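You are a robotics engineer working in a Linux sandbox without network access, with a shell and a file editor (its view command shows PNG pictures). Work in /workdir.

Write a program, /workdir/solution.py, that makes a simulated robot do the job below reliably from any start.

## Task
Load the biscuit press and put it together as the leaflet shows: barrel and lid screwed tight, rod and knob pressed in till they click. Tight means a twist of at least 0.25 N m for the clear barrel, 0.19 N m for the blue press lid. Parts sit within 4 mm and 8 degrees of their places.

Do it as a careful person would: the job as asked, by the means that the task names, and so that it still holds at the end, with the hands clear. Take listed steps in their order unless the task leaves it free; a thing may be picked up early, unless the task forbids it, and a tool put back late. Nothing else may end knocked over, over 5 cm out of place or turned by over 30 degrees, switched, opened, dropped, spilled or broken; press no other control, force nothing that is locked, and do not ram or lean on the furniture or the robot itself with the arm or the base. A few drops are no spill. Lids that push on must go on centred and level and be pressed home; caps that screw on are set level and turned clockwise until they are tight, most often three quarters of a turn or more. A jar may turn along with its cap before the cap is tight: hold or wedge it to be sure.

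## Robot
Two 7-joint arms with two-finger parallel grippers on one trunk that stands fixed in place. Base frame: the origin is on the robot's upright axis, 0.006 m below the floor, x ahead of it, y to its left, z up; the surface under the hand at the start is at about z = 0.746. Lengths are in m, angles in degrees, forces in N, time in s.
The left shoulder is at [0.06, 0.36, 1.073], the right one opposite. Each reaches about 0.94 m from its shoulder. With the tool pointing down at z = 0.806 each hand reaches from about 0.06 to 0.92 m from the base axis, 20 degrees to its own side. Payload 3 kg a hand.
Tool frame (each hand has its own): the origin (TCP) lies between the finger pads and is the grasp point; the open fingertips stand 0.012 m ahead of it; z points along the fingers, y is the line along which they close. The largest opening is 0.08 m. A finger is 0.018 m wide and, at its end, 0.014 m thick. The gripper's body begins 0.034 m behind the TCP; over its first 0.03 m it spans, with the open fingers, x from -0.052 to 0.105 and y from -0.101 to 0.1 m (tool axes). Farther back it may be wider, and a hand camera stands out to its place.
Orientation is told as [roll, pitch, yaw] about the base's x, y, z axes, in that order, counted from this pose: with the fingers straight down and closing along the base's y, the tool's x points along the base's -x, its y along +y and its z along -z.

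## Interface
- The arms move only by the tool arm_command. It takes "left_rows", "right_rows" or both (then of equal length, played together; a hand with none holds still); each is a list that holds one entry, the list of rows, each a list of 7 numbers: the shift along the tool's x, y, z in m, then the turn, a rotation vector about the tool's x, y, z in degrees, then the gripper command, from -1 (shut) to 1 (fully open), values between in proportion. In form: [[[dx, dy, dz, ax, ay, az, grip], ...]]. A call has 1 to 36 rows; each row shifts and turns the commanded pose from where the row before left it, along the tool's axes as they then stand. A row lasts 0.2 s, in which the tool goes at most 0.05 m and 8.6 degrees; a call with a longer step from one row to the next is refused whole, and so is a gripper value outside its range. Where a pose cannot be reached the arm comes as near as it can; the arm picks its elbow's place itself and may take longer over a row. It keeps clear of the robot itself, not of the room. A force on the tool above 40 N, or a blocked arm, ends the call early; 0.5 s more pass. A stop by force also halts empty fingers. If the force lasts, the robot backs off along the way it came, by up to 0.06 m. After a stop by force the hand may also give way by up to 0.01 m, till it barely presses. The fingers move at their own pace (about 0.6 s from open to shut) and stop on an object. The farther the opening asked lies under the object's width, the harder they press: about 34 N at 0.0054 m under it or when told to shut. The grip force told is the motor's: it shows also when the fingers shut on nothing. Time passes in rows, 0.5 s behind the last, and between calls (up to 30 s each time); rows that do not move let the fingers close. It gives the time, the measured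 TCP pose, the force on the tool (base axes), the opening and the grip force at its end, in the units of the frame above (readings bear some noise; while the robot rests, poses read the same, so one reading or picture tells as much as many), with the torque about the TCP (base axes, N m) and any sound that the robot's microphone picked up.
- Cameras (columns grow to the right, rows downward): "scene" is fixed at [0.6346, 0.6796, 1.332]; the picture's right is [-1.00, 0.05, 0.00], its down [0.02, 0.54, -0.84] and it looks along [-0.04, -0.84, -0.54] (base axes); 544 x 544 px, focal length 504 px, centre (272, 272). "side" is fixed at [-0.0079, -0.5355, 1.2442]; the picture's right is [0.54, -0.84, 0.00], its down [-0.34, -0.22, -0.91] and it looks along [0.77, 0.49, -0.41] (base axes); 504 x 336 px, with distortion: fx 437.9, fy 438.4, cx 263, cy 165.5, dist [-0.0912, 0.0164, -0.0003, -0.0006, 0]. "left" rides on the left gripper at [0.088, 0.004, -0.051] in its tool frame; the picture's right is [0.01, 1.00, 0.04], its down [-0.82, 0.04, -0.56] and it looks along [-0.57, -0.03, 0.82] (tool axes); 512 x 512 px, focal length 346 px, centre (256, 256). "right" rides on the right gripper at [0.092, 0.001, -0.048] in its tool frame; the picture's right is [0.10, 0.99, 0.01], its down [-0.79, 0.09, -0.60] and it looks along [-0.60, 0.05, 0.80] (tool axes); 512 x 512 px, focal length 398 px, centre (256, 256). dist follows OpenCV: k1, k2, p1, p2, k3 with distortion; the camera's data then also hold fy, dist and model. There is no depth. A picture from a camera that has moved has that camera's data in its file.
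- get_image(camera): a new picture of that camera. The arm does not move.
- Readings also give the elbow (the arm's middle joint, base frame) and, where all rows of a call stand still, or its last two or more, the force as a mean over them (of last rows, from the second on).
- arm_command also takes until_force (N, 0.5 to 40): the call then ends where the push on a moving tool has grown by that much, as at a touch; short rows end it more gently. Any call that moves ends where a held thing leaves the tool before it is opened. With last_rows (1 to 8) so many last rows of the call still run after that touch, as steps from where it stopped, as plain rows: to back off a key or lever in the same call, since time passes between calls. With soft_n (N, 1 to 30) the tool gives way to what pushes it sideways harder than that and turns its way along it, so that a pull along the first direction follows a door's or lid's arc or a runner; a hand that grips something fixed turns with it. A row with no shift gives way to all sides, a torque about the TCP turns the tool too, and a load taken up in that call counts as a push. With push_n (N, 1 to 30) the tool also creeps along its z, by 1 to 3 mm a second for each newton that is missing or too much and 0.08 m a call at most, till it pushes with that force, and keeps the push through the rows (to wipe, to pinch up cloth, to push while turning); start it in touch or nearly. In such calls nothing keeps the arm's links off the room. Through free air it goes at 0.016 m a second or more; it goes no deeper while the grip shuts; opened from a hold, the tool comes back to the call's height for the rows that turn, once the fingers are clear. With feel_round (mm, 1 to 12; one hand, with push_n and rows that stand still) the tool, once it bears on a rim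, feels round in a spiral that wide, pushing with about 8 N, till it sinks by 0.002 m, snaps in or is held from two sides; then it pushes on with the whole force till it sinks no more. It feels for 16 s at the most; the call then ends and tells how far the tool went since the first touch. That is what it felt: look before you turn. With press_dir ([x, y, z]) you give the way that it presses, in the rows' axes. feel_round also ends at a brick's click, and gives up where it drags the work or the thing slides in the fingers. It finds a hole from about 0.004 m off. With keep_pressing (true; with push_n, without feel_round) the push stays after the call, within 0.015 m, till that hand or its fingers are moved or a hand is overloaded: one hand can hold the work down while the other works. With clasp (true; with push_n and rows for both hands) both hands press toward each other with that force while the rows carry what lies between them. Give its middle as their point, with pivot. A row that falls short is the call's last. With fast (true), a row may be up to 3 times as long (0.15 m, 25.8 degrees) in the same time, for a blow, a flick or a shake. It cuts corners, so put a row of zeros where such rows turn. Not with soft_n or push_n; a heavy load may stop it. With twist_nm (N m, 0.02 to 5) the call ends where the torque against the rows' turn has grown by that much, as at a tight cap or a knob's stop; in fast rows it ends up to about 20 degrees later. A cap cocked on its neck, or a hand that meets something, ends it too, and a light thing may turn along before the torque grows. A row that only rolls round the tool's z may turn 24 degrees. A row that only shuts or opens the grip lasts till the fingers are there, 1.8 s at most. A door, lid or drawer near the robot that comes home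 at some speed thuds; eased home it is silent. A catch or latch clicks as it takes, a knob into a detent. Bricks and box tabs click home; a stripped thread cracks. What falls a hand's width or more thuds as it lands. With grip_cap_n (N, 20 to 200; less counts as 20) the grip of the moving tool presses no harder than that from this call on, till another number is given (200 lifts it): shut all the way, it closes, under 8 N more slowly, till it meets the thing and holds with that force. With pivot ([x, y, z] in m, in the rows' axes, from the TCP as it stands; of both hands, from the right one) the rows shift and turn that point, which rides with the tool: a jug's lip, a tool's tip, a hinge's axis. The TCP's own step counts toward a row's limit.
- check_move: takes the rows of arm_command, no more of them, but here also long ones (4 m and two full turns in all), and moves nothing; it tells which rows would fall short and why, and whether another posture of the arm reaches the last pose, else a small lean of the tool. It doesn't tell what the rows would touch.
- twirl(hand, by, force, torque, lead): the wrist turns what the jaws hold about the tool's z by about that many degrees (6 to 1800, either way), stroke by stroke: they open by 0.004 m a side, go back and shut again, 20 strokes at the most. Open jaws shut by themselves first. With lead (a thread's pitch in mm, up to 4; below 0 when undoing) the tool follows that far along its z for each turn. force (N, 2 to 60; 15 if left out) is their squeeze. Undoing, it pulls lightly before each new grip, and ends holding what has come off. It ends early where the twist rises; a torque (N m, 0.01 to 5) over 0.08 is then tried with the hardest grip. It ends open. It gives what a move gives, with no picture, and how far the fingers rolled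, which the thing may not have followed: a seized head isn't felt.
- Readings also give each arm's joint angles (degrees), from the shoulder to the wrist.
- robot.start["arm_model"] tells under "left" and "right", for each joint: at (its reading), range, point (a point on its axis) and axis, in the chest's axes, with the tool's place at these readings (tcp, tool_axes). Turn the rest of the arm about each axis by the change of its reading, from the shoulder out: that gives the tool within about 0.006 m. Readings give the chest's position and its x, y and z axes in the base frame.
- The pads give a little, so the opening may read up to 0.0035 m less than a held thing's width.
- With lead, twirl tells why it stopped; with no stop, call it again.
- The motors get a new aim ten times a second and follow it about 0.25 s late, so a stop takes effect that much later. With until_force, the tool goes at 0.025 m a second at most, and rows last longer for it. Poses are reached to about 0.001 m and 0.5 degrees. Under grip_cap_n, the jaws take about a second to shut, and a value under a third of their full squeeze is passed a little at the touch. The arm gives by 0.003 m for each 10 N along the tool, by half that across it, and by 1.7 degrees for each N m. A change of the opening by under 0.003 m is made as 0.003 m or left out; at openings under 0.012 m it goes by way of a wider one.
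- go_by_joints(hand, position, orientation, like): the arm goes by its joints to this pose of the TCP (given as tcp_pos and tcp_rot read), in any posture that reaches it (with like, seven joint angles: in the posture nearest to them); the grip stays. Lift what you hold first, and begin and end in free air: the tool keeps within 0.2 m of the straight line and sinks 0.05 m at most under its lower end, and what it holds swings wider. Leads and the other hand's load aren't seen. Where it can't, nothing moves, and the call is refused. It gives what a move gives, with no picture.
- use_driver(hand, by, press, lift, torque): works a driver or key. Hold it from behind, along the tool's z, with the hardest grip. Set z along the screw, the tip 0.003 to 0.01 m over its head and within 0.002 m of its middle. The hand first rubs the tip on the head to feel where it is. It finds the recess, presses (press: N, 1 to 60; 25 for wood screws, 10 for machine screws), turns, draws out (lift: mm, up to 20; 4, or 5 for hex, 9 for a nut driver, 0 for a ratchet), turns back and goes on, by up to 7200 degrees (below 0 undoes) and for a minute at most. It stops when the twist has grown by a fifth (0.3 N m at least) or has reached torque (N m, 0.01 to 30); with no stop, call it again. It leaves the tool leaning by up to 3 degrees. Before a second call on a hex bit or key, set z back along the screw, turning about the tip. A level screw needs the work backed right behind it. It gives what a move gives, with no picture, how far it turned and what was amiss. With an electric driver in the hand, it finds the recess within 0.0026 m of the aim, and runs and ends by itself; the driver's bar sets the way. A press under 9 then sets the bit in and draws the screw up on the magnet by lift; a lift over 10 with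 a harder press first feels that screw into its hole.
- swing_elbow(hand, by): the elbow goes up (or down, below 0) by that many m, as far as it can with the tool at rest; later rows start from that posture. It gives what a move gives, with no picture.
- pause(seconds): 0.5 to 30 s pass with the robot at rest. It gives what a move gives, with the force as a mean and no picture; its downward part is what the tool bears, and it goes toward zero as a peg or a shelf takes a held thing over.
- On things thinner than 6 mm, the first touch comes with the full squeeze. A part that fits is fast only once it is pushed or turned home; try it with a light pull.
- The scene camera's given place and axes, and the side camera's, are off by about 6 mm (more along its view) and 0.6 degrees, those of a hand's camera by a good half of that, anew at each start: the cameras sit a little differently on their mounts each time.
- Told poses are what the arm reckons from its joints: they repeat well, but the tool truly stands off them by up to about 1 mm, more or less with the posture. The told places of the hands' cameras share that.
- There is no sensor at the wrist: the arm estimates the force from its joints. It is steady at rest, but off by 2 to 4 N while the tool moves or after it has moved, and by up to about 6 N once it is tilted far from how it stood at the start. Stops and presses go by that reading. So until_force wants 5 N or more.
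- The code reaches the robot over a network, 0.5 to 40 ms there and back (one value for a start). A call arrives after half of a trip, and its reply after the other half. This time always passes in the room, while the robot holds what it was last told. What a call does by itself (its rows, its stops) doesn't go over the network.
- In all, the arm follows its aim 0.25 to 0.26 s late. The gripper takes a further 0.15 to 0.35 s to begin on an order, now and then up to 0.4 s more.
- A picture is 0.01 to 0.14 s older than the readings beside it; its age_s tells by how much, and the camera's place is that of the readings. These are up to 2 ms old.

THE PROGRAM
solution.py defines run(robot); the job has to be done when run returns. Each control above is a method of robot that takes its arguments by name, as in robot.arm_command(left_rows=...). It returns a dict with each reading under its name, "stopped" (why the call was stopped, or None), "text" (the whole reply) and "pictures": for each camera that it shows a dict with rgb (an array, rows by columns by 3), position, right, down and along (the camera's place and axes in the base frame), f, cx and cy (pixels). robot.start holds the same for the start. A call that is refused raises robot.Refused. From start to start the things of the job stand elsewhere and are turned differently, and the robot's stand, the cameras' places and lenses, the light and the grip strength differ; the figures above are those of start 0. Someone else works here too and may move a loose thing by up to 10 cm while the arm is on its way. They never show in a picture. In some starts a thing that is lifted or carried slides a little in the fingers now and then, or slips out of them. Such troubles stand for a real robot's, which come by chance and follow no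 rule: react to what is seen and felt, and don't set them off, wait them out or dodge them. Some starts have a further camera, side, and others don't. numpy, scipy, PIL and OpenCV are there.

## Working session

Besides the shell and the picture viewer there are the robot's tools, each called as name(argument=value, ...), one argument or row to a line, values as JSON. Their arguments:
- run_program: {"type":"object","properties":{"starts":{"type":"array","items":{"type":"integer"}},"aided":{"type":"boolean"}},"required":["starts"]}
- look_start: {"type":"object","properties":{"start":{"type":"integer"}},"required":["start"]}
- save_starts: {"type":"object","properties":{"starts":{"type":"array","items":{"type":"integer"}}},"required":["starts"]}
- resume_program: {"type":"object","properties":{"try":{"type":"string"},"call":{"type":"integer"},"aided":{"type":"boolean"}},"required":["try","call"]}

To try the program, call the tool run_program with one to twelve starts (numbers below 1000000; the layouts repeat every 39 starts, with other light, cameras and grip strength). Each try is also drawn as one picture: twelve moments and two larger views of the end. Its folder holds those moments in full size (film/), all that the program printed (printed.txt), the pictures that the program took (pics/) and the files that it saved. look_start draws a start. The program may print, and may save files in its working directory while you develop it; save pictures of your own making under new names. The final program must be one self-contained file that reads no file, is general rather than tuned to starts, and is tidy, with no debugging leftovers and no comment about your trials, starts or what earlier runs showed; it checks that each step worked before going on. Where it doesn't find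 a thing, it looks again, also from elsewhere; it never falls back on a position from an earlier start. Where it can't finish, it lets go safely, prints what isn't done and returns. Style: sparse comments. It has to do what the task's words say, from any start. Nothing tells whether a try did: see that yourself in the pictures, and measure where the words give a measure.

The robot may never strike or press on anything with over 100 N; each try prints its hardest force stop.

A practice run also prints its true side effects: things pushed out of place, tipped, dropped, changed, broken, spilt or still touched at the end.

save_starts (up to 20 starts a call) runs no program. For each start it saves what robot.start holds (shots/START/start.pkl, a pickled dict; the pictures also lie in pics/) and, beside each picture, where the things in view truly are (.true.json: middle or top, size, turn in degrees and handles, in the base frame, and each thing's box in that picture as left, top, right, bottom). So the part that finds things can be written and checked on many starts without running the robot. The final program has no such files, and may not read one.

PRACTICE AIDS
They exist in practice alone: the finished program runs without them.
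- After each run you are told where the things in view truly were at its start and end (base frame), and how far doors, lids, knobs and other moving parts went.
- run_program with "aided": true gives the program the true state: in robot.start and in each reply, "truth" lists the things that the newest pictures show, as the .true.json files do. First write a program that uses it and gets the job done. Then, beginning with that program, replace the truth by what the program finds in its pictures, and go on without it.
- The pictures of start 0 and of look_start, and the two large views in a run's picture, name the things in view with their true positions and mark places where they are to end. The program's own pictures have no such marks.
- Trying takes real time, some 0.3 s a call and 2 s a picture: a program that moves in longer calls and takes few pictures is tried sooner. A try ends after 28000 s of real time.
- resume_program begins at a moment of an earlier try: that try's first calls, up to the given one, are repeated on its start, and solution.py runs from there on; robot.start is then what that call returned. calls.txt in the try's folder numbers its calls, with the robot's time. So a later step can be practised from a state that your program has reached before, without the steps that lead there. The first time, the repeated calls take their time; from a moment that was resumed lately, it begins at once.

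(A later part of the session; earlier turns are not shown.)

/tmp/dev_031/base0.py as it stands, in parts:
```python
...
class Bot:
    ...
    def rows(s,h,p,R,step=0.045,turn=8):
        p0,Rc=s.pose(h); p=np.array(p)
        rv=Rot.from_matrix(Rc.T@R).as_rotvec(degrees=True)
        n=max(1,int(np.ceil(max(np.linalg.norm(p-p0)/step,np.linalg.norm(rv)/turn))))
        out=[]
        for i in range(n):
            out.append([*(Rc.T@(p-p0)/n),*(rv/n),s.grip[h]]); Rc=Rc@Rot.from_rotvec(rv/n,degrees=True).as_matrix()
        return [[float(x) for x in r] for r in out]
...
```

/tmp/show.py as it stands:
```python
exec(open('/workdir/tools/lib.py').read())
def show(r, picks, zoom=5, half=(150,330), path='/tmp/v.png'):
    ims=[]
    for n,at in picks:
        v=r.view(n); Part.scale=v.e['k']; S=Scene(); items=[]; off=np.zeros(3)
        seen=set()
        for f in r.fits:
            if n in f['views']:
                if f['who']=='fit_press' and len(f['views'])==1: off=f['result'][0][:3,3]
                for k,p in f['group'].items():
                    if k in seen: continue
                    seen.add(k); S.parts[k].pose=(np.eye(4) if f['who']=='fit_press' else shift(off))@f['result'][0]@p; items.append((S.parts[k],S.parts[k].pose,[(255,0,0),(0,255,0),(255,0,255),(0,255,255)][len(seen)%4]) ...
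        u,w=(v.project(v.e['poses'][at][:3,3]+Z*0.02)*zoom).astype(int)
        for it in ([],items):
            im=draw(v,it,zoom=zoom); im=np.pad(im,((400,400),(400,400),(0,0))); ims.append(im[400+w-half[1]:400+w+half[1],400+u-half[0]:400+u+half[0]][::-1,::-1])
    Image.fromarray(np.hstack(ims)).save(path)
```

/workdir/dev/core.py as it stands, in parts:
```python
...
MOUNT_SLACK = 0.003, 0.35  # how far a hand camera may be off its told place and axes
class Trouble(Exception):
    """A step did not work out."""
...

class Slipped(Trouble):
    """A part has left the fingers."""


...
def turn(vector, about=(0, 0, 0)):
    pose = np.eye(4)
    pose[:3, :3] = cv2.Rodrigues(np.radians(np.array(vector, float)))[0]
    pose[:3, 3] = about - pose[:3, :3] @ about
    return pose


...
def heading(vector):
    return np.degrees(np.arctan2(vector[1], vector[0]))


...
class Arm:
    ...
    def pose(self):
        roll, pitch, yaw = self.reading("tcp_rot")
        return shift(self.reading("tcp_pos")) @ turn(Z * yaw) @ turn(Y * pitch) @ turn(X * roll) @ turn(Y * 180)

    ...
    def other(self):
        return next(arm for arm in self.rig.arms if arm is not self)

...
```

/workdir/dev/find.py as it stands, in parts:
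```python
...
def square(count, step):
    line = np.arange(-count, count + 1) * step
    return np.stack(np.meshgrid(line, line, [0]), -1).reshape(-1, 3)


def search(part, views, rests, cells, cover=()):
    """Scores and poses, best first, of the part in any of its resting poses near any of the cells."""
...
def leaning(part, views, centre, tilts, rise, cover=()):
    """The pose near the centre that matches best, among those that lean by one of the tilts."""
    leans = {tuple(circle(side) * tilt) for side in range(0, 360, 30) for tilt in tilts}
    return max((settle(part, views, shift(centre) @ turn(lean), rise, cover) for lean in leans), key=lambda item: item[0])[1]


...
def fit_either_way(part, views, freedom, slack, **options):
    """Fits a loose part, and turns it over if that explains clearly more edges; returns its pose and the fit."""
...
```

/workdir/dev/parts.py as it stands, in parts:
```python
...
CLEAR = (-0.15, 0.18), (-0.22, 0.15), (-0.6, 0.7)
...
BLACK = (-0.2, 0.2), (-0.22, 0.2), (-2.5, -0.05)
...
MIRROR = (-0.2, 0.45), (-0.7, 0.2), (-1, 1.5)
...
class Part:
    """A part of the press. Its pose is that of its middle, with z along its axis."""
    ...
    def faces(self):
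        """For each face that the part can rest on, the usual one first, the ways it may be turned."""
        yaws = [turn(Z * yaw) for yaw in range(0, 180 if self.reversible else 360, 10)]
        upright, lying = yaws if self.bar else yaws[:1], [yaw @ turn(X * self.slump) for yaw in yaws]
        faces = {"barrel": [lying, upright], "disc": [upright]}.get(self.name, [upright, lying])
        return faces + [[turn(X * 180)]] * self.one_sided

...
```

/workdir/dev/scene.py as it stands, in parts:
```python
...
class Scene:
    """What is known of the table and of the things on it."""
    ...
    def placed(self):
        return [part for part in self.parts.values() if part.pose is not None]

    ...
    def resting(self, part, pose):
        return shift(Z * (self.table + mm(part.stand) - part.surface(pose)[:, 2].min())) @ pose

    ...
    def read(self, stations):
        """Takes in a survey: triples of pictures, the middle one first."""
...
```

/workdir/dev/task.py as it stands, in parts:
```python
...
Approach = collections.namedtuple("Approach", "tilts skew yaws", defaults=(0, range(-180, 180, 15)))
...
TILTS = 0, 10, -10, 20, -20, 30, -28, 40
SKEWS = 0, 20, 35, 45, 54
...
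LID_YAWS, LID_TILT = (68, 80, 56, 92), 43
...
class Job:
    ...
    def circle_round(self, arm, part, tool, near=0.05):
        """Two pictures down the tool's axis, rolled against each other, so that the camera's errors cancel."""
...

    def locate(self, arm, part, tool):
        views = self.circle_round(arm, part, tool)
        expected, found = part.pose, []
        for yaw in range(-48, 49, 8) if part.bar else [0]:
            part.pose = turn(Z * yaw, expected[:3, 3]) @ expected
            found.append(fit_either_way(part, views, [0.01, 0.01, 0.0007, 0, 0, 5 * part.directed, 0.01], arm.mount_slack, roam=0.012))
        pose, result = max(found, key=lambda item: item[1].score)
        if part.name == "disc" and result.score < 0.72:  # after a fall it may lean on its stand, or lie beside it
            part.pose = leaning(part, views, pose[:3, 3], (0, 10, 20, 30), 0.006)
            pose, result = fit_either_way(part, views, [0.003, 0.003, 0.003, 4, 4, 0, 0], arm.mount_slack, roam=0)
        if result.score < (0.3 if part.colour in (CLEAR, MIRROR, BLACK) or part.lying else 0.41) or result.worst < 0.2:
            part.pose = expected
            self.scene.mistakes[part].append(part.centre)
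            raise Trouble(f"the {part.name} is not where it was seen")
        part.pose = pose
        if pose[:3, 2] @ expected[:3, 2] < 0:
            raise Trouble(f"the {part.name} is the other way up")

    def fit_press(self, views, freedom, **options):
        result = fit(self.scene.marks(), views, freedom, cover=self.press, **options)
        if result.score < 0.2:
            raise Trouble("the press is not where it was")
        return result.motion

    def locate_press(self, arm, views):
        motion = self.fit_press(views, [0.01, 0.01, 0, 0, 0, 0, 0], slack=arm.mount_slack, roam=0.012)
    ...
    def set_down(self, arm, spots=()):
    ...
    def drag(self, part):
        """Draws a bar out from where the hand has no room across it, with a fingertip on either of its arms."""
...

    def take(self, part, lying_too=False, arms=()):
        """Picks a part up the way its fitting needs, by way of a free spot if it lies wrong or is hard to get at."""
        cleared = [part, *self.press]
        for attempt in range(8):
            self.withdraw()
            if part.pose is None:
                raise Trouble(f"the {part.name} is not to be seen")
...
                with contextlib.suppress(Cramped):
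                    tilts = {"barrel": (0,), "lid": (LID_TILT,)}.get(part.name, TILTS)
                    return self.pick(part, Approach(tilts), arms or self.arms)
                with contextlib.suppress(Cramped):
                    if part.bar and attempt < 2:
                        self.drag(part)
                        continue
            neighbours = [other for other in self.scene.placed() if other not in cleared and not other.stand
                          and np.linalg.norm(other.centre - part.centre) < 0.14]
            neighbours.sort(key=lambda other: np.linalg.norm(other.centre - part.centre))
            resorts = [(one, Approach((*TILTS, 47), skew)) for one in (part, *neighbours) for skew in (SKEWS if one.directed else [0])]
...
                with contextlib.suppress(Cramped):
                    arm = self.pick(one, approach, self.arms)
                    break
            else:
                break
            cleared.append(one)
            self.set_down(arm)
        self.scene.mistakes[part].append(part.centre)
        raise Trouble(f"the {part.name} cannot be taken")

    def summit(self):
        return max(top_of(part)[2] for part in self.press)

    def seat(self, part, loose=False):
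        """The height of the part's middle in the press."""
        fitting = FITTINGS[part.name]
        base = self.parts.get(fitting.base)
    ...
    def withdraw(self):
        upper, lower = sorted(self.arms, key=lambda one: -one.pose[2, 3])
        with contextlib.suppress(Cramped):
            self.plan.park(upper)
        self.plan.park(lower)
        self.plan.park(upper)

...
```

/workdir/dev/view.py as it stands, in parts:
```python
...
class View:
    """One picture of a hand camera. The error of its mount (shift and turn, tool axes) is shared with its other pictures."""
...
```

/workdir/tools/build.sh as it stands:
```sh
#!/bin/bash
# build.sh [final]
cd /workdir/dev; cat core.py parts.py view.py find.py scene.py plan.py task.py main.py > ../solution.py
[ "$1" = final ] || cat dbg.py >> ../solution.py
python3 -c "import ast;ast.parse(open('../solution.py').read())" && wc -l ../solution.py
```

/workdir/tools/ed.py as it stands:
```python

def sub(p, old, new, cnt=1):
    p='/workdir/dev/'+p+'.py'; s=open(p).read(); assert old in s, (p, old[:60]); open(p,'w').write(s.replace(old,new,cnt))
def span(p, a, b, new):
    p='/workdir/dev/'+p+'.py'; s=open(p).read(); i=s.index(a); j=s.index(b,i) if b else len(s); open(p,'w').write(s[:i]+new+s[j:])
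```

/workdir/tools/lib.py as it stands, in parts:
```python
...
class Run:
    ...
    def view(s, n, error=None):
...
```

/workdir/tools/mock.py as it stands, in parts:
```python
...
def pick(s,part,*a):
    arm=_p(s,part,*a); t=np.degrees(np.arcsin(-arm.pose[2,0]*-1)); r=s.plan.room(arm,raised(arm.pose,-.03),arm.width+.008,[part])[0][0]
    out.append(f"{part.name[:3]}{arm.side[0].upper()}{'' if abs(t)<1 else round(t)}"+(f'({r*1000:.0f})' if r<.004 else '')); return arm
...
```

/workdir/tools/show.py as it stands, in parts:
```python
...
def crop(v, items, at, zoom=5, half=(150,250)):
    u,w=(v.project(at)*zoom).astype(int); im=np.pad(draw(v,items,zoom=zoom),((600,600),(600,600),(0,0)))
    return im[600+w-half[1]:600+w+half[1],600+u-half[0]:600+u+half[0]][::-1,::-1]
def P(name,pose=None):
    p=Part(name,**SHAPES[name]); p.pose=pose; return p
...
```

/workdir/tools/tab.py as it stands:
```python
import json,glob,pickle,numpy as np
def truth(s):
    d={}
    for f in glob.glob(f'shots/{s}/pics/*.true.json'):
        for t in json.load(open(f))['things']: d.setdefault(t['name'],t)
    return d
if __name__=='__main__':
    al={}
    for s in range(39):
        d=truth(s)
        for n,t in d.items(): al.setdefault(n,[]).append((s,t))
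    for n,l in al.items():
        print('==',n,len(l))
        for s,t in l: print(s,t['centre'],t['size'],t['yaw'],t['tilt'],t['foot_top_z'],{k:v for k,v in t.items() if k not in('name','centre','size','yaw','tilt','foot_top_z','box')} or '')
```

```bash
cd /workdir && grep -vE "survey/travel|park/travel|JOINTS|^   side|squeeze|circle_round|nudge|go/travel|presence|release" runs/074_start197/trace.txt | cut -c1-125
```

```text
  . 111 lower/trim r 23 82 [431.4 8.0 750.9] [0 -0 0] F [-1 0 -1] Tz -0.13 0.03 w 0.0 21.6 !! {'stopped': 'stopped in row 17 
  . 114 feel_level/trim r 1 84 [432.3 7.6 777.4] [0 0 -0] F [1 0 -1] Tz -0.04 0.05 w 0.0 21.8  
EXP lay piston
 > pick 115 piston  
  fit locate piston [118, 121] moved [4.4 -5.2 -0.4] rot 0.0 err [5.0 -10.1 -0.1] tilt 0 grow -0.4% score 0.45 0.37
  fit locate piston [118, 121] moved [-0.1 4.8 0.1] rot 0.0 err [0.5 -0.1 0.4] tilt 0 grow 0.1% score 0.78 0.81
  . 123 reach/trim r 6 98 [510.3 -228.7 768.3] [-0 -27 120] F [-2 0 2] Tz -0.05 0.01 w 34.8 0.0  
  . 124 grip/jaws r 1 99 [510.3 -228.7 768.3] [-0 -27 120] F [-2 0 2] Tz -0.06 0.01 w 22.9 0.0  
  . 125 grip/jaws r 1 100 [510.3 -228.7 768.2] [-0 -27 120] F [-2 0 2] Tz -0.03 0.01 w 18.9 31.4  
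 > set_down 126 right
  . 128 lower/trim r 17 110 [424.2 -217.3 764.2] [0 51 90] F [1 2 -3] Tz -0.08 0.05 w 18.9 31.5 !! {'stopped': 'stopped in ro
 > survey 134
   spot piston [443 -213 754] z-0.5 0 score 0.40 rival 0.20 err [2 -4 0] tilt 117
EXP take piston
 > pick 243 piston  
  fit locate piston [246, 249] moved [-2.2 5.2 -0.0] rot 0.1 err [-0.6 -0.3 0.3] tilt 117 grow 0.2% score 0.67 0.61
  . 251 reach/trim l 10 232 [431.8 -203.0 769.3] [8 -25 -36] F [-1 2 1] Tz -0.09 0.03 w 30.0 0.6 !! {'stopped': 'stopped in r
  . 252 reach/trim l 3 233 [431.5 -203.1 757.9] [8 -25 -36] F [-1 1 1] Tz 0.03 0.0 w 35.2 0.1  
  . 253 grip/jaws l 1 234 [431.4 -203.4 758.3] [8 -25 -36] F [-0 2 1] Tz 0.05 -0.02 w 22.9 0.0  
  . 254 grip/jaws l 1 235 [431.4 -203.4 758.3] [8 -25 -36] F [-0 2 1] Tz 0.05 -0.04 w 18.9 30.7  
 > set_down 255 left
  . 257 lower/trim l 17 246 [516.9 -257.7 773.7] [0 67 -158] F [-1 2 2] Tz -0.1 -0.07 w 18.9 30.7  
 > pick 260 piston  
  fit locate piston [263, 266] moved [5.0 -1.7 -0.3] rot 0.0 err [1.0 -0.8 0.0] tilt 0 grow -0.2% score 0.65 0.65
  fit locate piston [263, 266] moved [4.3 -0.7 0.1] rot 0.0 err [0.3 0.2 0.4] tilt 0 grow 0.1% score 0.80 0.81
  . 268 reach/trim r 5 263 [525.8 -256.6 768.2] [-0 -0 0] F [-1 -0 1] Tz -0.11 0.08 w 35.2 0.0  
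  . 269 grip/jaws r 1 265 [525.8 -256.6 768.2] [-0 -0 0] F [-1 -0 1] Tz -0.12 0.08 w 22.9 0.0  
  . 270 grip/jaws r 1 266 [525.8 -256.6 768.2] [-0 -0 0] F [-1 -0 1] Tz -0.11 0.08 w 19.2 31.0  
 > set_down 271 right
  . 273 lower/trim r 16 272 [529.0 -255.8 767.9] [0 -0 0] F [-1 -1 0] Tz 0.05 0.11 w 19.2 31.0 !! {'stopped': 'stopped in row
EXP lay collar
 > pick 279 collar  
  fit locate collar [282, 285] moved [-0.0 3.5 0.0] rot 0.0 err [0.1 -0.0 0.4] tilt 0 grow 0.0% score 0.79 0.81
  . 287 reach/trim r 5 291 [830.6 -241.0 758.8] [0 -27 45] F [-1 -1 -1] Tz 0.03 0.02 w 38.5 0.1  
  . 288 grip/jaws r 1 292 [831.2 -240.6 759.1] [-0 -27 45] F [-2 -3 -3] Tz -0.05 0.02 w 26.6 0.0  
  . 289 grip/jaws r 1 293 [830.8 -241.3 759.2] [-0 -27 45] F [-1 -3 -1] Tz 0.02 0.02 w 21.8 31.4  
 > set_down 290 right
  . 292 lower/trim r 17 299 [625.8 -261.2 777.2] [0 46 15] F [-1 -0 -2] Tz -0.22 0.06 w 21.8 31.0 !! {'stopped': 'stopped in 
  . 294 lower/trim r 10 303 [626.5 -260.7 757.5] [-0 46 15] F [2 0 2] Tz -0.3 0.01 w 21.8 31.1 !! {'stopped': 'stopped in row
 > survey 299
EXP take collar
 > pick 407 collar  
  fit locate collar [410, 413] moved [4.0 16.9 -0.1] rot -0.4 err [5.6 0.4 -0.1] tilt 90 grow 0.2% score 0.26 0.20
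 < pick 413 TROUBLE the collar is not where it was seen
EXP trouble the collar is not where it was seen
 > survey 414
   spot collar [615 -250 747] z1.0 0 score 0.39 rival 0.23 err [0 -3 -3] tilt 90
EXP take collar
 > pick 524 collar  
  fit locate collar [527, 530] moved [0.5 2.4 -0.0] rot 0.0 err [2.7 -1.3 -2.6] tilt 90 grow -0.1% score 0.29 0.30
 < pick 530 TROUBLE the collar is not where it was seen
EXP trouble the collar is not where it was seen
 > survey 531
   spot collar [663 402 750] z0.0 0 score 0.24 rival 0.23 err [48 650 -0] tilt 90
EXP take collar
 > pick 640 collar  
  fit locate collar [643, 646] moved [-0.9 7.4 -0.1] rot 3.1 err [49.9 660.7 -0.1] tilt 90 grow 0.1% score 0.20 0.21
 < pick 646 TROUBLE the collar is not where it was seen
EXP trouble the collar is not where it was seen
 > survey 647
   spot collar [663 402 750] z0.0 0 score 0.21 rival 0.16 err [48 650 -0] tilt 90
EXP lay piston
 > pick 755 piston  
  fit locate piston [758, 761] moved [0.3 -6.4 -0.3] rot 0.0 err [-0.3 -6.4 0.0] tilt 0 grow -0.5% score 0.40 0.23
  fit locate piston [758, 761] moved [1.4 -0.6 0.0] rot 0.0 err [0.8 -0.6 0.3] tilt 0 grow -0.1% score 0.76 0.80
  . 763 reach/trim r 6 680 [529.9 -257.6 766.6] [0 -27 135] F [-1 0 1] Tz -0.03 -0.13 w 34.8 0.0  
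  . 764 grip/jaws r 1 681 [529.8 -257.6 766.6] [0 -27 135] F [-1 0 2] Tz -0.03 -0.13 w 22.6 0.0  
  . 765 grip/jaws r 1 682 [529.9 -257.6 766.6] [0 -27 135] F [-1 0 1] Tz -0.04 -0.13 w 18.9 31.2  
 > set_down 766 right
  . 768 lower/trim r 16 692 [464.1 -186.3 764.5] [-0 51 90] F [-0 -1 -1] Tz 0.01 -0.11 w 18.9 31.2 !! {'stopped': 'stopped in
 > survey 773
   spot collar [665 423 750] z0.0 0 score 0.20 rival 0.16 err [50 670 -0] tilt 90
EXP take piston
 > pick 882 piston  
  fit locate piston [885, 888] moved [11.7 9.3 -0.2] rot 2.1 err [7.1 -4.5 0.1] tilt 117 grow -0.1% score 0.22 0.22
 < pick 888 TROUBLE the piston is not where it was seen
EXP trouble the piston is not where it was seen
 > survey 889
   spot piston [473 -190 754] z-0.5 0 score 0.29 rival 0.25 err [4 -4 0] tilt 117
   spot collar [665 423 750] z0.0 0 score 0.26 rival 0.16 err [50 670 -0] tilt 90
EXP take piston
 > pick 998 piston  
  fit locate piston [1001, 1004] moved [-5.1 7.1 0.0] rot 4.2 err [-1.4 3.4 0.3] tilt 117 grow 0.1% score 0.27 0.23
 < pick 1004 TROUBLE the piston is not where it was seen
EXP trouble the piston is not where it was seen
 > survey 1005
   spot piston [768 663 754] z-0.5 0 score 0.22 rival 0.21 err [299 848 0] tilt 117
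   spot collar [663 420 750] z0.0 0 score 0.21 rival 0.16 err [48 667 -0] tilt 90
EXP take piston
 > pick 1113 piston  
  fit locate piston [1116, 1119] moved [3.3 17.0 -0.3] rot -2.3 err [305.3 866.8 0.0] tilt 117 grow 0.0% score 0.25 0.09
 < pick 1119 TROUBLE the piston is not where it was seen
EXP trouble the piston is not where it was seen
 > survey 1120
   spot piston [770 680 754] z-0.5 0 score 0.30 rival 0.29 err [301 866 0] tilt 117
   spot collar [665 423 750] z0.0 0 score 0.26 rival 0.16 err [50 670 -0] tilt 90
EXP lay handle
EXP take handle
 > pick 1228 handle  
 < pick 1228 TROUBLE there is no room to take the handle
  fit locate handle [1231, 1234] moved [-1.0 1.0 0.0] rot 3.2 err [-0.1 -0.3 0.5] tilt 0 grow -0.1% score 0.37 0.29
  fit locate handle [1231, 1234] moved [-1.1 0.7 0.0] rot 5.7 err [-0.1 -0.6 0.5] tilt 0 grow -0.0% score 0.61 0.54
  fit locate handle [1231, 1234] moved [-0.9 1.0 -0.0] rot 0.3 err [0.0 -0.3 0.4] tilt 0 grow -0.3% score 0.68 0.66
  fit locate handle [1231, 1234] moved [-1.1 0.9 -0.0] rot -6.0 err [-0.2 -0.4 0.4] tilt 0 grow -0.2% score 0.66 0.62
  fit locate handle [1231, 1234] moved [-1.0 1.0 0.0] rot 0.1 err [-0.1 -0.3 0.5] tilt 0 grow -0.0% score 0.36 0.32
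  . 1236 lower/trim r 14 1126 [872.7 -137.6 768.8] [-0 -20 -12] F [1 -0 -1] Tz 0.02 -0.02 w 28.9 0.1 !! {'stopped': 'stopped 
  . 1239 take/drag r 25 1133 [818.8 -92.9 768.5] [0 -20 -12] F [0 -3 0] Tz 0.14 0.02 w 28.9 0.0  
 > pick 1241 handle  
  fit locate handle [1244, 1247] moved [-0.6 -0.3 -0.0] rot 7.2 err [-0.2 -0.6 0.4] tilt 0 grow -0.3% score 0.70 0.71
  fit locate handle [1244, 1247] moved [-0.2 -0.7 -0.0] rot 0.8 err [0.2 -0.9 0.4] tilt 0 grow -0.3% score 0.68 0.68
  fit locate handle [1244, 1247] moved [-0.3 -0.5 -0.0] rot -6.9 err [0.2 -0.8 0.4] tilt 0 grow -0.3% score 0.70 0.72
  . 1249 reach/trim r 6 1150 [814.1 -92.7 753.8] [-0 -10 80] F [0 1 0] Tz -0.05 -0.05 w 37.0 0.0  
  . 1250 grip/jaws r 1 1151 [813.4 -93.4 754.0] [-0 -10 80] F [-1 0 -0] Tz -0.03 -0.05 w 25.2 0.1  
  . 1251 grip/jaws r 1 1152 [813.4 -93.4 753.9] [-0 -10 80] F [-2 0 -0] Tz -0.01 -0.06 w 20.4 31.1  
 > set_down 1252 right
  . 1254 lower/trim r 18 1166 [439.6 -55.8 753.6] [-0 -10 150] F [-1 -2 -1] Tz 0.08 0.02 w 20.4 31.0 !! {'stopped': 'stopped 
END t 1175 k 0.9568 table 0.7389 cpu 230
SEAT
```

```bash
cd /workdir && cat > /tmp/a.py <<'E'
exec(open('/workdir/tools/show.py').read())
r=Run('074_start197'); rows=[]
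for f in r.fits:
    if f['who']=='locate' and f['views'][0] in (410,527,885,1001):
        (n,pose),=f['group'].items(); row=[]
        for k in f['views']:
            v=r.view(k); Part.scale=v.e['k']; t=v.e['T'][n]; print(k,n,t['centre'],t['yaw'],t['tilt'],'model',pose[:3,3].round(3),round(heading(pose[:3,2])))
            row.append(crop(v,[(P(n),f['result'][0]@pose)],np.array(t['centre']),zoom=2,half=(180,180)))
        rows.append(np.vstack(row))
cv2.imwrite('/tmp/a.png',np.hstack(rows)[...,::-1])
E
python3 -W ignore /tmp/a.py; sed -n 1,38p tools/lib.py | cut -c1-200
```

```text
410 collar [0.615, -0.247, 0.75] 105.0 90 model [ 0.617 -0.263  0.75 ] 15
import os; os.environ['OMP_NUM_THREADS']='1'
import pickle, json, glob, sys, time
from PIL import Image
for _m in 'core parts view find scene plan task main'.split():
    exec(compile(open(f'/workdir/dev/{_m}.py').read(), f'/workdir/dev/{_m}.py', 'exec'))
np.set_printoptions(precision=4, suppress=True, linewidth=160)
def F(v, k=1000, d=1): return '[' + ' '.join(f'{x * k:.{d}f}' for x in np.ravel(v)) + ']'
class Run:
    def __init__(s, name):
        s.dir = glob.glob(f'/workdir/runs/{name}')[0]
        s.log, s.fits = pickle.load(open(s.dir + '/log.pkl', 'rb'))[:2]
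        files = [f for f in sorted(glob.glob(s.dir + '/pics/*.png'), key=lambda f: int(os.path.basename(f).split('_')[0])) if not os.path.basename(f).startswith('000')]
        s.byn = {e['n']: e for e in s.log}
        files = [f for f in files if 'scene' not in f]
        for e, f in zip(s.log, files if s.log[0]['n'] < 10 else files[len(files) - len(s.log):]): e['file'] = f
        s.errors = {}
    def view(s, n, error=None):
        e = s.byn[n]
        if os.path.exists(f'{s.dir}/more/{n}.png'): e['file'] = f'{s.dir}/more/{n}.png'
        if 'cam' in e: m, f, c = e['cam']; p = dict(position=m[:3, 3], right=m[:3, 0], down=m[:3, 1], along=m[:3, 2], f=f, cx=c[0] + .5, cy=c[1] + .5)
        else: p = json.load(open(e['file'][:-4] + '.json'))
        p['rgb'] = np.array(Image.open(e['file']).convert('RGB'))
        if error is None: error = s.errors.setdefault((e['side'], e['error'].tobytes()), e['error'].copy())
        v = View(p, e['tool'], e['width'], error); v.n = n; v.side = e['side']; v.e = e
        if 'other' in e and not e['load']:
            for low, high in finger_boxes(e['other'][1]):
                box = apply(e['other'][0], corners(low - 0.001, high + 0.001))
                if ((box - v.position) @ v.axes[2]).min() > 0.02: v.blank(box)
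        return v
    def stations(s, first=0, count=12):
        vs = [s.view(e['n']) for e in s.log[first:first + 3 * count]]
        return [(vs[i + 1], vs[i], vs[i + 2]) for i in range(0, len(vs), 3)]
def draw(view, items, cover=(), zoom=2):
    im = cv2.resize(view.image.astype(np.uint8), None, fx=zoom, fy=zoom, interpolation=cv2.INTER_CUBIC)
    for part, pose, col in items:
        for u, v in view.project(edges(part, pose, view, 1.5, cover)[0]):
            if abs(u) < 2000 and abs(v) < 2000: cv2.circle(im, (int(round((u + .5) * zoom - .5)), int(round((v + .5) * zoom - .5))), 1 if zoom > 1 else 0, col, -1)
    return imTraceback (most recent call last):
  File "/tmp/a.py", line 8, in <module>
    row.append(crop(v,[(P(n),f['result'][0]@pose)],np.array(t['centre']),zoom=2,half=(180,180)))
               ~~~~^^^^^^^^^^^^^^^^^^^^^^^^^^^^^^^^^^^^^^^^^^^^^^^^^^^^^^^^^^^^^^^^^^^^^^^^^^^^
  File "<string>", line 12, in crop
  File "<string>", line 35, in draw
ValueError: not enough values to unpack (expected 3, got 2)
```

View /tmp/a.png

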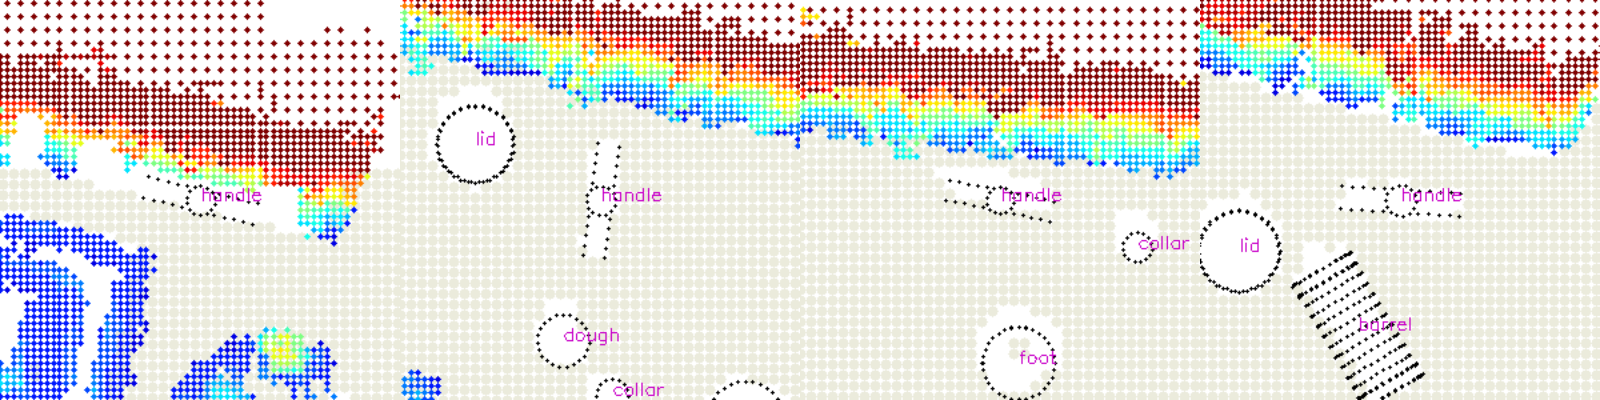

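```bash
cd /workdir && sed -i "s/@pose)\]/@pose,(0,255,0))]/" /tmp/a.py && python3 -W ignore /tmp/a.py
```

```text
410 collar [0.615, -0.247, 0.75] 105.0 90 model [ 0.617 -0.263  0.75 ] 15
413 collar [0.615, -0.247, 0.75] 105.0 90 model [ 0.617 -0.263  0.75 ] 15
527 collar [0.615, -0.247, 0.75] 105.0 90 model [ 0.617 -0.251  0.747] 0
530 collar [0.615, -0.247, 0.75] 105.0 90 model [ 0.617 -0.251  0.747] 0
885 piston [0.469, -0.186, 0.754] 144.0 117 model [ 0.464 -0.2    0.754] 90
888 piston [0.469, -0.186, 0.754] 144.0 117 model [ 0.464 -0.2    0.754] 90
1001 piston [0.469, -0.186, 0.754] 144.0 117 model [ 0.473 -0.19   0.754] 66
1004 piston [0.469, -0.186, 0.754] 144.0 117 model [ 0.473 -0.19   0.754] 66
```

View /tmp/a.png

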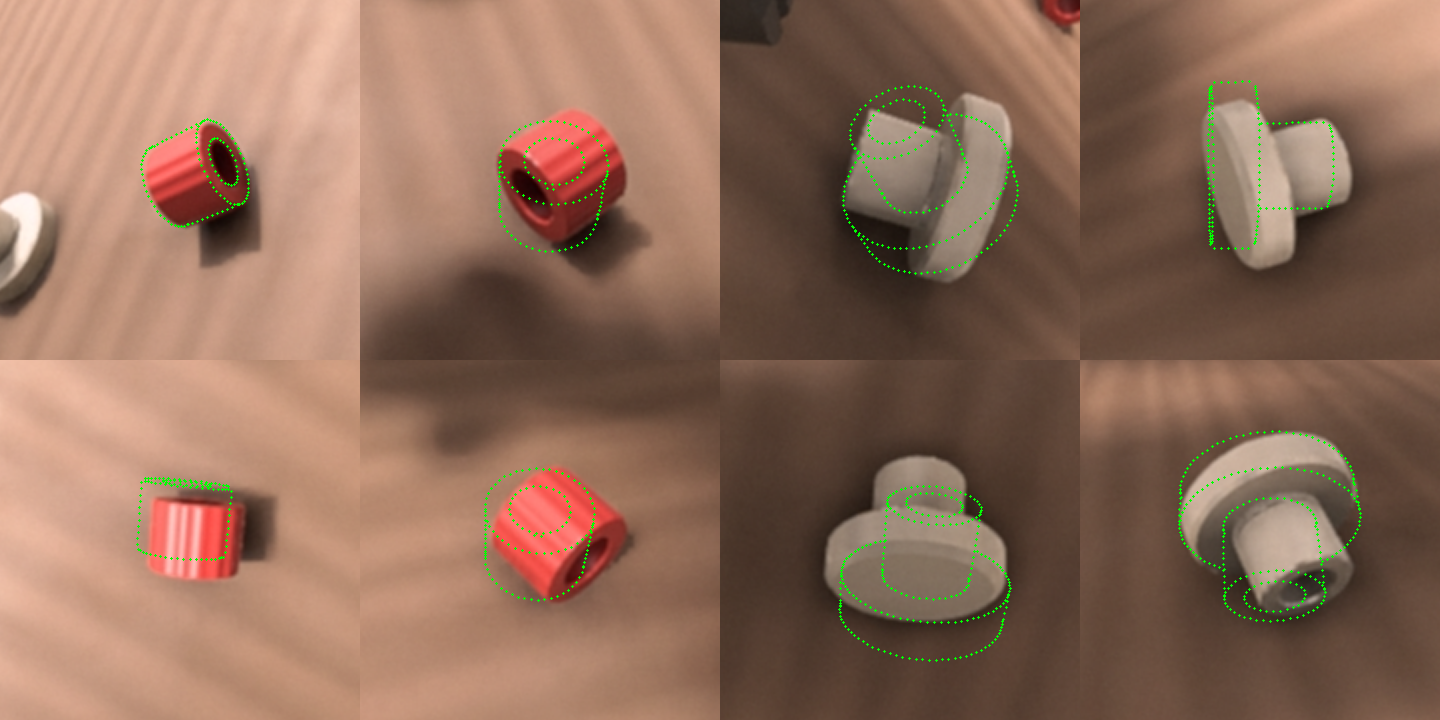

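```bash
cd /workdir && sed -n 1,95p dev/view.py; cat tools/crops.py | head -20 | cut -c1-200
```

```text
def corners(low, high):
    return np.stack(np.meshgrid(*np.transpose([low, high])), -1).reshape(-1, 3)


def finger_boxes(width):
    """Opposite corners of the pads and of the fingers above them, in the tool frame."""
    boxes = np.array([[[-9, 0, -5], [9, 14, 12]], [[-10.5, 2, -34], [10.5, 25, -5]]]) / 1000 + Y * width / 2
    return np.sort(np.concatenate([boxes, boxes * [1, -1, 1]]), axis=1)


def sample(image, pixels):
    flat = np.zeros((pixels.size // 512 + 1, 256, 2), np.float32)
    flat.reshape(-1)[:pixels.size] = pixels.reshape(-1)
    values = cv2.remap(image, flat, None, cv2.INTER_LINEAR).reshape(-1, *image.shape[2:])
    return values[:pixels.size // 2].reshape(pixels.shape[:-1] + image.shape[2:])


def vertex(before, at, after):
    """Where between three samples their parabola is lowest."""
    return np.clip((before - after) / (2 * (before + after - 2 * at) + 1e-6), -0.5, 0.5)


class View:
    """One picture of a hand camera. The error of its mount (shift and turn, tool axes) is shared with its other pictures."""

    def __init__(self, picture, tool, width, error):
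        self.tool, self.width, self.error = tool, width, error
        self.told = shift(picture["position"])
        self.told[:3, :3] = np.transpose([picture["right"], picture["down"], picture["along"]])
        self.focal, self.centre = picture["f"], np.array([picture["cx"], picture["cy"]]) - 0.5
        self.image = np.asarray(picture["rgb"], np.float32)
        self.mount(error)
        self.free = np.zeros(self.image.shape[:2], np.float32)
        self.free[3:-3, 3:-3] = 1
        for low, high in finger_boxes(width):
            self.blank(apply(tool, corners(low - 0.003, high + 0.003)))

    def mount(self, error):
        self.position = self.told[:3, 3] + self.tool[:3, :3] @ error[:3]
        self.axes = (turn(self.tool[:3, :3] @ error[3:]) @ self.told)[:3, :3].T

    def displace(self, vector):
        self.told = shift(vector) @ self.told
        self.mount(self.error)

    def project(self, points):
        local = (points - self.position) @ self.axes.T
        return self.focal * local[..., :2] / np.maximum(local[..., 2:], 0.005) + self.centre

    def rays(self, pixels):
        return (pixels - self.centre) / self.focal @ self.axes[:2] + self.axes[2]

    def normals(self, points, tangents):
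        along = unit(self.project(points + tangents * 1e-4) - self.project(points))
        return along[:, ::-1] * [1, -1]

    def blank(self, points):
        cv2.fillConvexPoly(self.free, cv2.convexHull(self.project(points).astype(np.int32)), 0)

    def sees(self, points):
        return sample(self.free, self.project(points)) > 0.99

    def hues(self):
        smooth = cv2.GaussianBlur(self.image, (0, 0), 1) + 8
        light = smooth.mean(2)
        return np.log(np.dstack([smooth[..., 0] / smooth[..., 1], smooth[..., 2] / smooth[..., 1], light / np.median(light[::4, ::4])]))

    def likeness(self, colour, pixels):
        low, high = np.transpose(colour).astype(np.float32)
        hues = sample(self.hues, pixels)
        from_above = self.axes[2, 2] < -0.55  # the sides of things lie in shade
        beyond = np.maximum(low - hues, hues - high).clip(0) @ np.float32([12, 8, 3 * from_above])
        return (1 - beyond).clip(0)

    def glints(self):
        """How much brighter than its surroundings the brightest spot near each pixel is."""
        blue = np.log(self.image[..., 2] + 8)
        return cv2.dilate(cv2.GaussianBlur(blue, (0, 0), 1.5) - cv2.GaussianBlur(blue, (0, 0), 7), np.ones((9, 9)))

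    def shows_table(self, points):
        """Which of the points fall on pixels of the table's colour."""
        middle = square(20, 0.0075) * [1, 3, 1] + [0.6, 0, TABLE]
        middle = middle[self.sees(middle)]
        if not len(middle):
            return np.zeros(len(points), bool)
        table = np.median(sample(self.hues, self.project(middle)), 0)
        return (np.abs(sample(self.hues, self.project(points)) - table) < [0.08, 0.1, 0.6]).all(1)

    def grain(self):
        """The doubled angle of the edges' normals, as vectors whose length saturates with contrast."""
        smooth = cv2.GaussianBlur(np.sqrt(self.image + 8), (0, 0), 1)
        du, dv = cv2.Sobel(smooth, -1, 1, 0, scale=1 / 8), cv2.Sobel(smooth, -1, 0, 1, scale=1 / 8)
exec(open('/workdir/tools/show.py').read())
def truepose(t,name):
    return shift(t['centre'])@turn(Z*t['yaw'])@(turn(Y*90) if name=='barrel' and 45<t['tilt']<135 else np.eye(4))
n,name=sys.argv[1:3]; first=int(sys.argv[3]) if len(sys.argv)>3 else 0
r=Run(n); first=next(i for i,e in enumerate(r.log) if e['n']>=first); T=r.log[first+35]['T']; Part.scale=r.log[-1]['k']; p=P(name,truepose(T[name],name)); ims=[]
for s in r.stations(first):
    v=s[0]
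    if v.sees(p.centre):
        sc=match(p,p.pose,v,square(3,0.0015))[0].max(); im=crop(v,[],p.centre,zoom=2,half=(110,110)).copy(); cv2.putText(im,'%.2f'%sc,(3,18),0,0.6,(255,0,0),2); ims.append(im)
        print(F(np.median(sample(v.hues,v.project(p.patch(p.pose))),0),1,2),end=' ')
Image.fromarray(np.hstack(ims[:7])).save('/tmp/m.png')
```

```bash
cd /workdir && cat > /tmp/e.py <<'E'
exec(open('tools/ed.py').read())
sub('view','self.tool, self.width, self.error = tool, width, error','self.picture, self.tool, self.width, self.error = picture, tool, width, error')
sub('view','''    def mount(self, error):''','''    def shrunk(self, factor):
        small = {key: self.picture[key] * factor for key in ("f", "cx", "cy")}
        small["rgb"] = cv2.resize(self.image, None, fx=factor, fy=factor, interpolation=cv2.INTER_AREA)
        return View({**self.picture, **small}, self.tool, self.width, self.error)

    def mount(self, error):''')
s=open('dev/find.py').read().rstrip('\n')+'''


def fits_round(part, views, rests, slack):
    """Poses and fits of the part in close views, near where it was expected, for the likeliest of the resting poses."""
    cells = square(5, 0.008) + part.centre * [1, 1, 0]
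    expected = part.pose
    for score, part.pose in search(part, [view.shrunk(0.375) for view in views], rests, cells)[:4]:
        if score > 0.15:
            yield fit_either_way(part, views, [0.005, 0.005, 0.0007, 0, 0, 8 * part.directed, 0.01], slack, roam=0.004)
    part.pose = expected


'''
open('dev/find.py','w').write(s)
E
python3 /tmp/e.py; cat > tools/reloc.py <<'E'
exec(open('/workdir/tools/show.py').read())
for d in sys.argv[1:]:
    try: r=Run(d)
    except Exception: continue
    best={}
    for f in r.fits:
        if f['who']=='locate' and (f['views'][0] not in best or f['result'][3]>best[f['views'][0]]['result'][3]): best[f['views'][0]]=f
    for k,f in best.items():
        (n,pose),=f['group'].items()
        if f['result'][3]>0.55: continue
        try: vs=[r.view(k) for k in f['views']]
        except Exception: continue
        e=vs[1].e; Part.scale=e['k']; t=e['T'].get(n)
        if not t: continue
        p=P(n,pose); S=Scene(); S.table=e['table']
        if p.stand and pose[2,3]-S.table<(0.02 if n=='disc' else 0.04): p.stand=0
        slack=MOUNT_SLACK if not e['error'].any() else (0.0005,0.05); t0=time.time()
        found=[x for face in p.faces() for x in fits_round(p,vs,[S.resting(p,q) for q in face],slack)]
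        old=(f['result'][0]@pose); msg=f"{d} {k} {n} tilt {t['tilt']} old {f['result'][3]:.2f} err {1000*np.linalg.norm(old[:3,3]-t['centre']):.0f}"
        if found:
            q,res=max(found,key=lambda x:x[1].score); msg+=f" new {res.score:.2f}/{res.worst:.2f} err {1000*np.linalg.norm(q[:3,3]-t['centre']):.0f} z {q[2,2]:.1f}"
        print(msg,'%.0fs'%(time.time()-t0),flush=True)
E
ls -d runs/0[5-7]*_start* | sed 's/runs.//' > /tmp/list; (python3 -W ignore tools/reloc.py $(awk 'NR%2' /tmp/list) > /tmp/t1 2>&1 & python3 -W ignore tools/reloc.py $(awk 'NR%2==0' /tmp/list) > /tmp/t2 2>&1; wait); cat /tmp/t1 /tmp/t2 | wc -l; cat /tmp/t1 /tmp/t2 | sort -k3,3 -k1,1 | awk '!($9<4 && $13<4)' | cut -c1-100
```

```text
181
059_start164 316 barrel tilt 88 old 0.03 err 282 0s
059_start164 565 barrel tilt 180 old 0.38 err 18 new 0.35/0.35 err 19 z 1.0 1s
059_start164 704 barrel tilt 180 old 0.42 err 19 new 0.42/0.43 err 19 z 1.0 1s
059_start164 843 barrel tilt 180 old 0.44 err 19 new 0.42/0.42 err 19 z 1.0 1s
059_start164 977 barrel tilt 180 old 0.45 err 18 new 0.43/0.42 err 19 z 1.0 1s
059_start166 441 barrel tilt 90 old 0.00 err 64 new 0.32/0.32 err 97 z 0.0 1s
059_start171 417 barrel tilt 180 old 0.42 err 18 new 0.52/0.54 err 20 z 1.0 1s
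063_start184 309 barrel tilt 0 old 0.35 err 4 new 0.60/0.59 err 1 z 1.0 1s
063_start189 331 barrel tilt 0 old 0.19 err 13 new 0.55/0.57 err 1 z 1.0 1s
070_start192 302 barrel tilt 0 old 0.47 err 4 new 0.56/0.57 err 1 z 1.0 1s
070_start195 1149 collar tilt 90 old 0.00 err 18 new 0.70/0.73 err 1 z 0.0 0s
070_start195 1412 collar tilt 90 old 0.04 err 28 new 0.68/0.71 err 1 z 0.0 0s
073_start197 152 collar tilt 0 old 0.00 err 24 new 0.79/0.82 err 1 z 1.0 0s
074_start197 410 collar tilt 90 old 0.26 err 6 new 0.62/0.54 err 1 z 0.0 0s
074_start197 527 collar tilt 90 old 0.29 err 4 new 0.72/0.76 err 0 z 0.0 0s
074_start197 643 collar tilt 90 old 0.20 err 663 new 0.34/0.17 err 659 z 0.0 0s
050_start156 599 disc tilt 0 old 0.00 err 104 0s
051_start156 475 disc tilt 0 old 0.00 err 47 0s
051_start156 728 disc tilt 0 old 0.01 err 93 0s
053_start157 475 disc tilt 21 old 0.15 err 20 new 0.22/0.21 err 20 z 1.0 0s
053_start157 592 disc tilt 21 old 0.23 err 20 new 0.29/0.24 err 21 z 1.0 0s
053_start157 707 disc tilt 21 old 0.10 err 20 new 0.28/0.25 err 21 z 1.0 0s
053_start157 822 disc tilt 21 old 0.01 err 513 new 0.20/0.13 err 503 z 1.0 0s
053_start159 431 disc tilt 19 old 0.26 err 188 new 0.28/0.28 err 189 z 1.0 0s
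053_start159 546 disc tilt 19 old 0.25 err 188 new 0.27/0.27 err 187 z 1.0 0s
053_start159 661 disc tilt 19 old 0.21 err 187 new 0.29/0.24 err 190 z 1.0 0s
053_start159 778 disc tilt 19 old 0.21 err 188 new 0.25/0.21 err 186 z 1.0 0s
062_start177 381 disc tilt 0 old 0.33 err 461 new 0.23/0.22 err 457 z 1.0 0s
062_start177 502 disc tilt 0 old 0.36 err 461 new 0.31/0.24 err 457 z 1.0 0s
062_start177 622 disc tilt 0 old 0.51 err 25 new 0.39/0.40 err 29 z 1.0 0s
062_start177 739 disc tilt 0 old 0.24 err 591 new 0.21/0.19 err 580 z 1.0 0s
062_start177 856 disc tilt 0 old 0.20 err 501 new 0.13/0.07 err 475 z 1.0 0s
053_start158 118 foot tilt 0 old 0.00 err 71 new 0.23/0.09 err 33 z 0.0 0s
059_start168 118 foot tilt 0 old 0.04 err 48 new 0.60/0.54 err 3 z 1.0 1s
059_start171 118 foot tilt 0 old 0.05 err 59 new 0.74/0.75 err 1 z 1.0 1s
062_start177 135 foot tilt 90 old 0.40 err 4 new 0.49/0.44 err 1 z 0.0 1s
062_start177 150 foot tilt 180 old 0.41 err 23 new 0.71/0.74 err 23 z -1.0 1s
062_start177 255 foot tilt 180 old 0.42 err 4 new 0.43/0.42 err 4 z 1.0 2s
070_start191 118 foot tilt 0 old 0.08 err 56 new 0.72/0.72 err 3 z 1.0 2s
070_start197 1265 handle tilt 0 old 0.42 err 483 new 0.45/0.42 err 490 z 0.0 1s
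053_start154 1176 lid tilt 180 old 0.46 err 68 new 0.75/0.75 err 71 z -1.0 1s
053_start154 5450 lid tilt 180 old 0.42 err 10 new 0.13/0.00 err 151 z 1.0 0s
053_start163 372 lid tilt 0 old 0.00 err 58 new 0.76/0.74 err 1 z 1.0 1s
059_start164 589 lid tilt 180 old 0.00 err 91 0s
059_start164 728 lid tilt 180 old 0.00 err 92 0s
062_start179 250 lid tilt 0 old 0.00 err 93 0s
063_start180 414 lid tilt 180 old 0.05 err 443 new 0.74/0.74 err 468 z -1.0 1s
063_start180 570 lid tilt 180 old 0.01 err 41 new 0.77/0.78 err 0 z -1.0 1s
070_start194 731 lid tilt 0 old 0.14 err 11 new 0.79/0.76 err 1 z 1.0 1s
073_start197 396 piston tilt 117 old 0.38 err 9 new 0.77/0.78 err 1 z -0.5 1s
073_start197 516 piston tilt 117 old 0.42 err 9 new 0.73/0.76 err 0 z -0.5 1s
073_start197 637 piston tilt 117 old 0.39 err 11 new 0.67/0.66 err 2 z -0.5 1s
073_start197 752 piston tilt 117 old 0.33 err 10 new 0.69/0.69 err 1 z -0.5 0s
074_start197 1001 piston tilt 117 old 0.27 err 4 new 0.72/0.72 err 1 z -0.5 1s
074_start197 1116 piston tilt 117 old 0.25 err 919 new 0.31/0.31 err 941 z -0.5 1s
074_start197 885 piston tilt 117 old 0.22 err 8 new 0.72/0.69 err 1 z -0.5 1s
062_start179 704 rod tilt 0 old 0.54 err 1 new 0.24/0.24 err 82 z 0.0 1s
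063_start186 534 rod tilt 0 old 0.47 err 1 new 0.29/0.20 err 49 z 0.0 1s
063_start188 1678 rod tilt 17 old 0.09 err 55 new 0.18/0.18 err 89 z 0.0 1s
063_start188 1902 rod tilt 17 old 0.17 err 84 new 0.20/0.10 err 110 z 0.0 1s
063_start188 2020 rod tilt 17 old 0.10 err 57 new 0.25/0.23 err 85 z 0.0 1s
```

```bash
cd /workdir && cat > /tmp/e.py <<'E'
exec(open('tools/ed.py').read())
sub('core','''class Slipped(Trouble):''','''class Misjudged(Trouble):
    """A close look shows a part lying otherwise than was thought."""


class Slipped(Trouble):''')
span('task','    def locate(self','    def fit_press(','''    def locate(self, arm, part, tool):
        views = self.circle_round(arm, part, tool)
        expected, found = part.pose, []
        for yaw in range(-48, 49, 8) if part.bar else [0]:
            part.pose = turn(Z * yaw, expected[:3, 3]) @ expected
            found.append(fit_either_way(part, views, [0.01, 0.01, 0.0007, 0, 0, 5 * part.directed, 0.01], arm.mount_slack, roam=0.012))
        if max(result.score for _, result in found) < 0.55:
            for face in part.faces():
                found += clear_fits(part, views, [self.scene.resting(part, rest) for rest in face], arm.mount_slack)
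        pose, result = max(found, key=lambda item: item[1].score)
        if part.name == "disc" and result.score < 0.72:  # after a fall it may lean on its stand, or lie beside it
            part.pose = leaning(part, views, pose[:3, 3], (0, 10, 20, 30), 0.006)
            pose, result = fit_either_way(part, views, [0.003, 0.003, 0.003, 4, 4, 0, 0], arm.mount_slack, roam=0)
        if result.score < (0.3 if part.colour in (CLEAR, MIRROR, BLACK) else 0.41) or result.worst < 0.2:
            part.pose = expected
            self.scene.mistakes[part].append(part.centre)
            raise Trouble(f"the {part.name} is not where it was seen")
        if part.name == "barrel":  # its ends look alike
            pose = pose @ turn(X * 180 * (pose[:3, 2] @ expected[:3, 2] < 0))
            part.reversible |= pose[:3, 2] @ expected[:3, 2] < 0.9
        part.pose = pose
        if pose[:3, 2] @ expected[:3, 2] < 0.9 or np.linalg.norm(part.centre - expected[:3, 3]) > 0.025:
            raise Misjudged(f"the {part.name} lies otherwise than it seemed")

''')
span('task','    def take(self','    def summit(','''    def take(self, part, lying_too=False, arms=()):
        """Picks a part up the way its fitting needs."""
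        tilts = {"barrel": (0,), "lid": (LID_TILT,)}.get(part.name, TILTS)
        moved = []
        for _ in range(10):
            self.withdraw()
            if part.pose is None:
                raise Trouble(f"the {part.name} is not to be seen")
            with contextlib.suppress(Misjudged):
                if not part.inverted and (lying_too or not part.lying):
                    with contextlib.suppress(Cramped):
                        return self.pick(part, Approach(tilts), arms or self.arms)
                moved.append(self.rearrange(part, moved))
        raise Trouble(f"the {part.name} does not come to stand")

    def rearrange(self, part, moved):
        """Moves a part that lies wrong or is hard to get at, or else one of its neighbours; returns which it was."""
        if part.bar and not part.lying and moved.count(part) < 2:
            with contextlib.suppress(Cramped):
                self.drag(part)
                return part
        neighbours = [other for other in self.scene.placed() if other not in (part, *moved, *self.press) and not other.stand
                      and np.linalg.norm(other.centre - part.centre) < 0.14]
        neighbours.sort(key=lambda other: np.linalg.norm(other.centre - part.centre))
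        resorts = [(one, Approach((*TILTS, 47), skew)) for one in (part, *neighbours) for skew in (SKEWS if one.directed else [0])]
        for one, approach in [(part, Approach((-32, -27, 47, 42) if part.inverted else TILTS)), *resorts]:
            try:
                arm = self.pick(one, approach, self.arms)
            except Cramped:
                continue
            self.set_down(arm)
            return one
        self.scene.mistakes[part].append(part.centre)
        raise Trouble(f"the {part.name} cannot be taken")

''')
span('find','def fits_round(',None,'''def clear_fits(part, views, rests, slack):
    """Searches close views for a part that has rolled or toppled; returns the poses and fits that leave no doubt."""
    expected, found = part.pose, []
    for score, part.pose in search(part, [view.shrunk(0.375) for view in views], rests, square(5, 0.008) + part.centre * [1, 1, 0])[:4]:
        if score > 0.15:
            found.append(fit_either_way(part, views, [0.005, 0.005, 0.0007, 0, 0, 8 * part.directed, 0.01], slack, roam=0.004))
    part.pose = expected
    return [(pose, result) for pose, result in found if result.score > 0.5]


''')
E
python3 /tmp/e.py; bash tools/build.sh; grep -h "fit locate" runs/0[5-7]*/trace.txt | grep -E "tilt (8|9|10|11)[0-9]? " | grep -vE "barrel|rod|piston|collar|old" | awk '{print $3,$(NF-1),$NF}' | sort | tr '\n' ';'; cat tools/mock.py | grep -n "^fit=\|^settle="
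```

```text
2195 ../solution.py
dough 0.62 0.61;dough 0.67 0.65;dough 0.77 0.73;foot 0.40 0.31;knob 0.55 0.41;knob 0.67 0.65;lid 0.47 0.46;lid 0.78 0.79;lid 0.78 0.79;34:fit=lambda *a,**k: Fit(np.eye(4),0,np.zeros(6),1,1)
35:settle=lambda part,views,pose,*a,**k: (1,pose)
```

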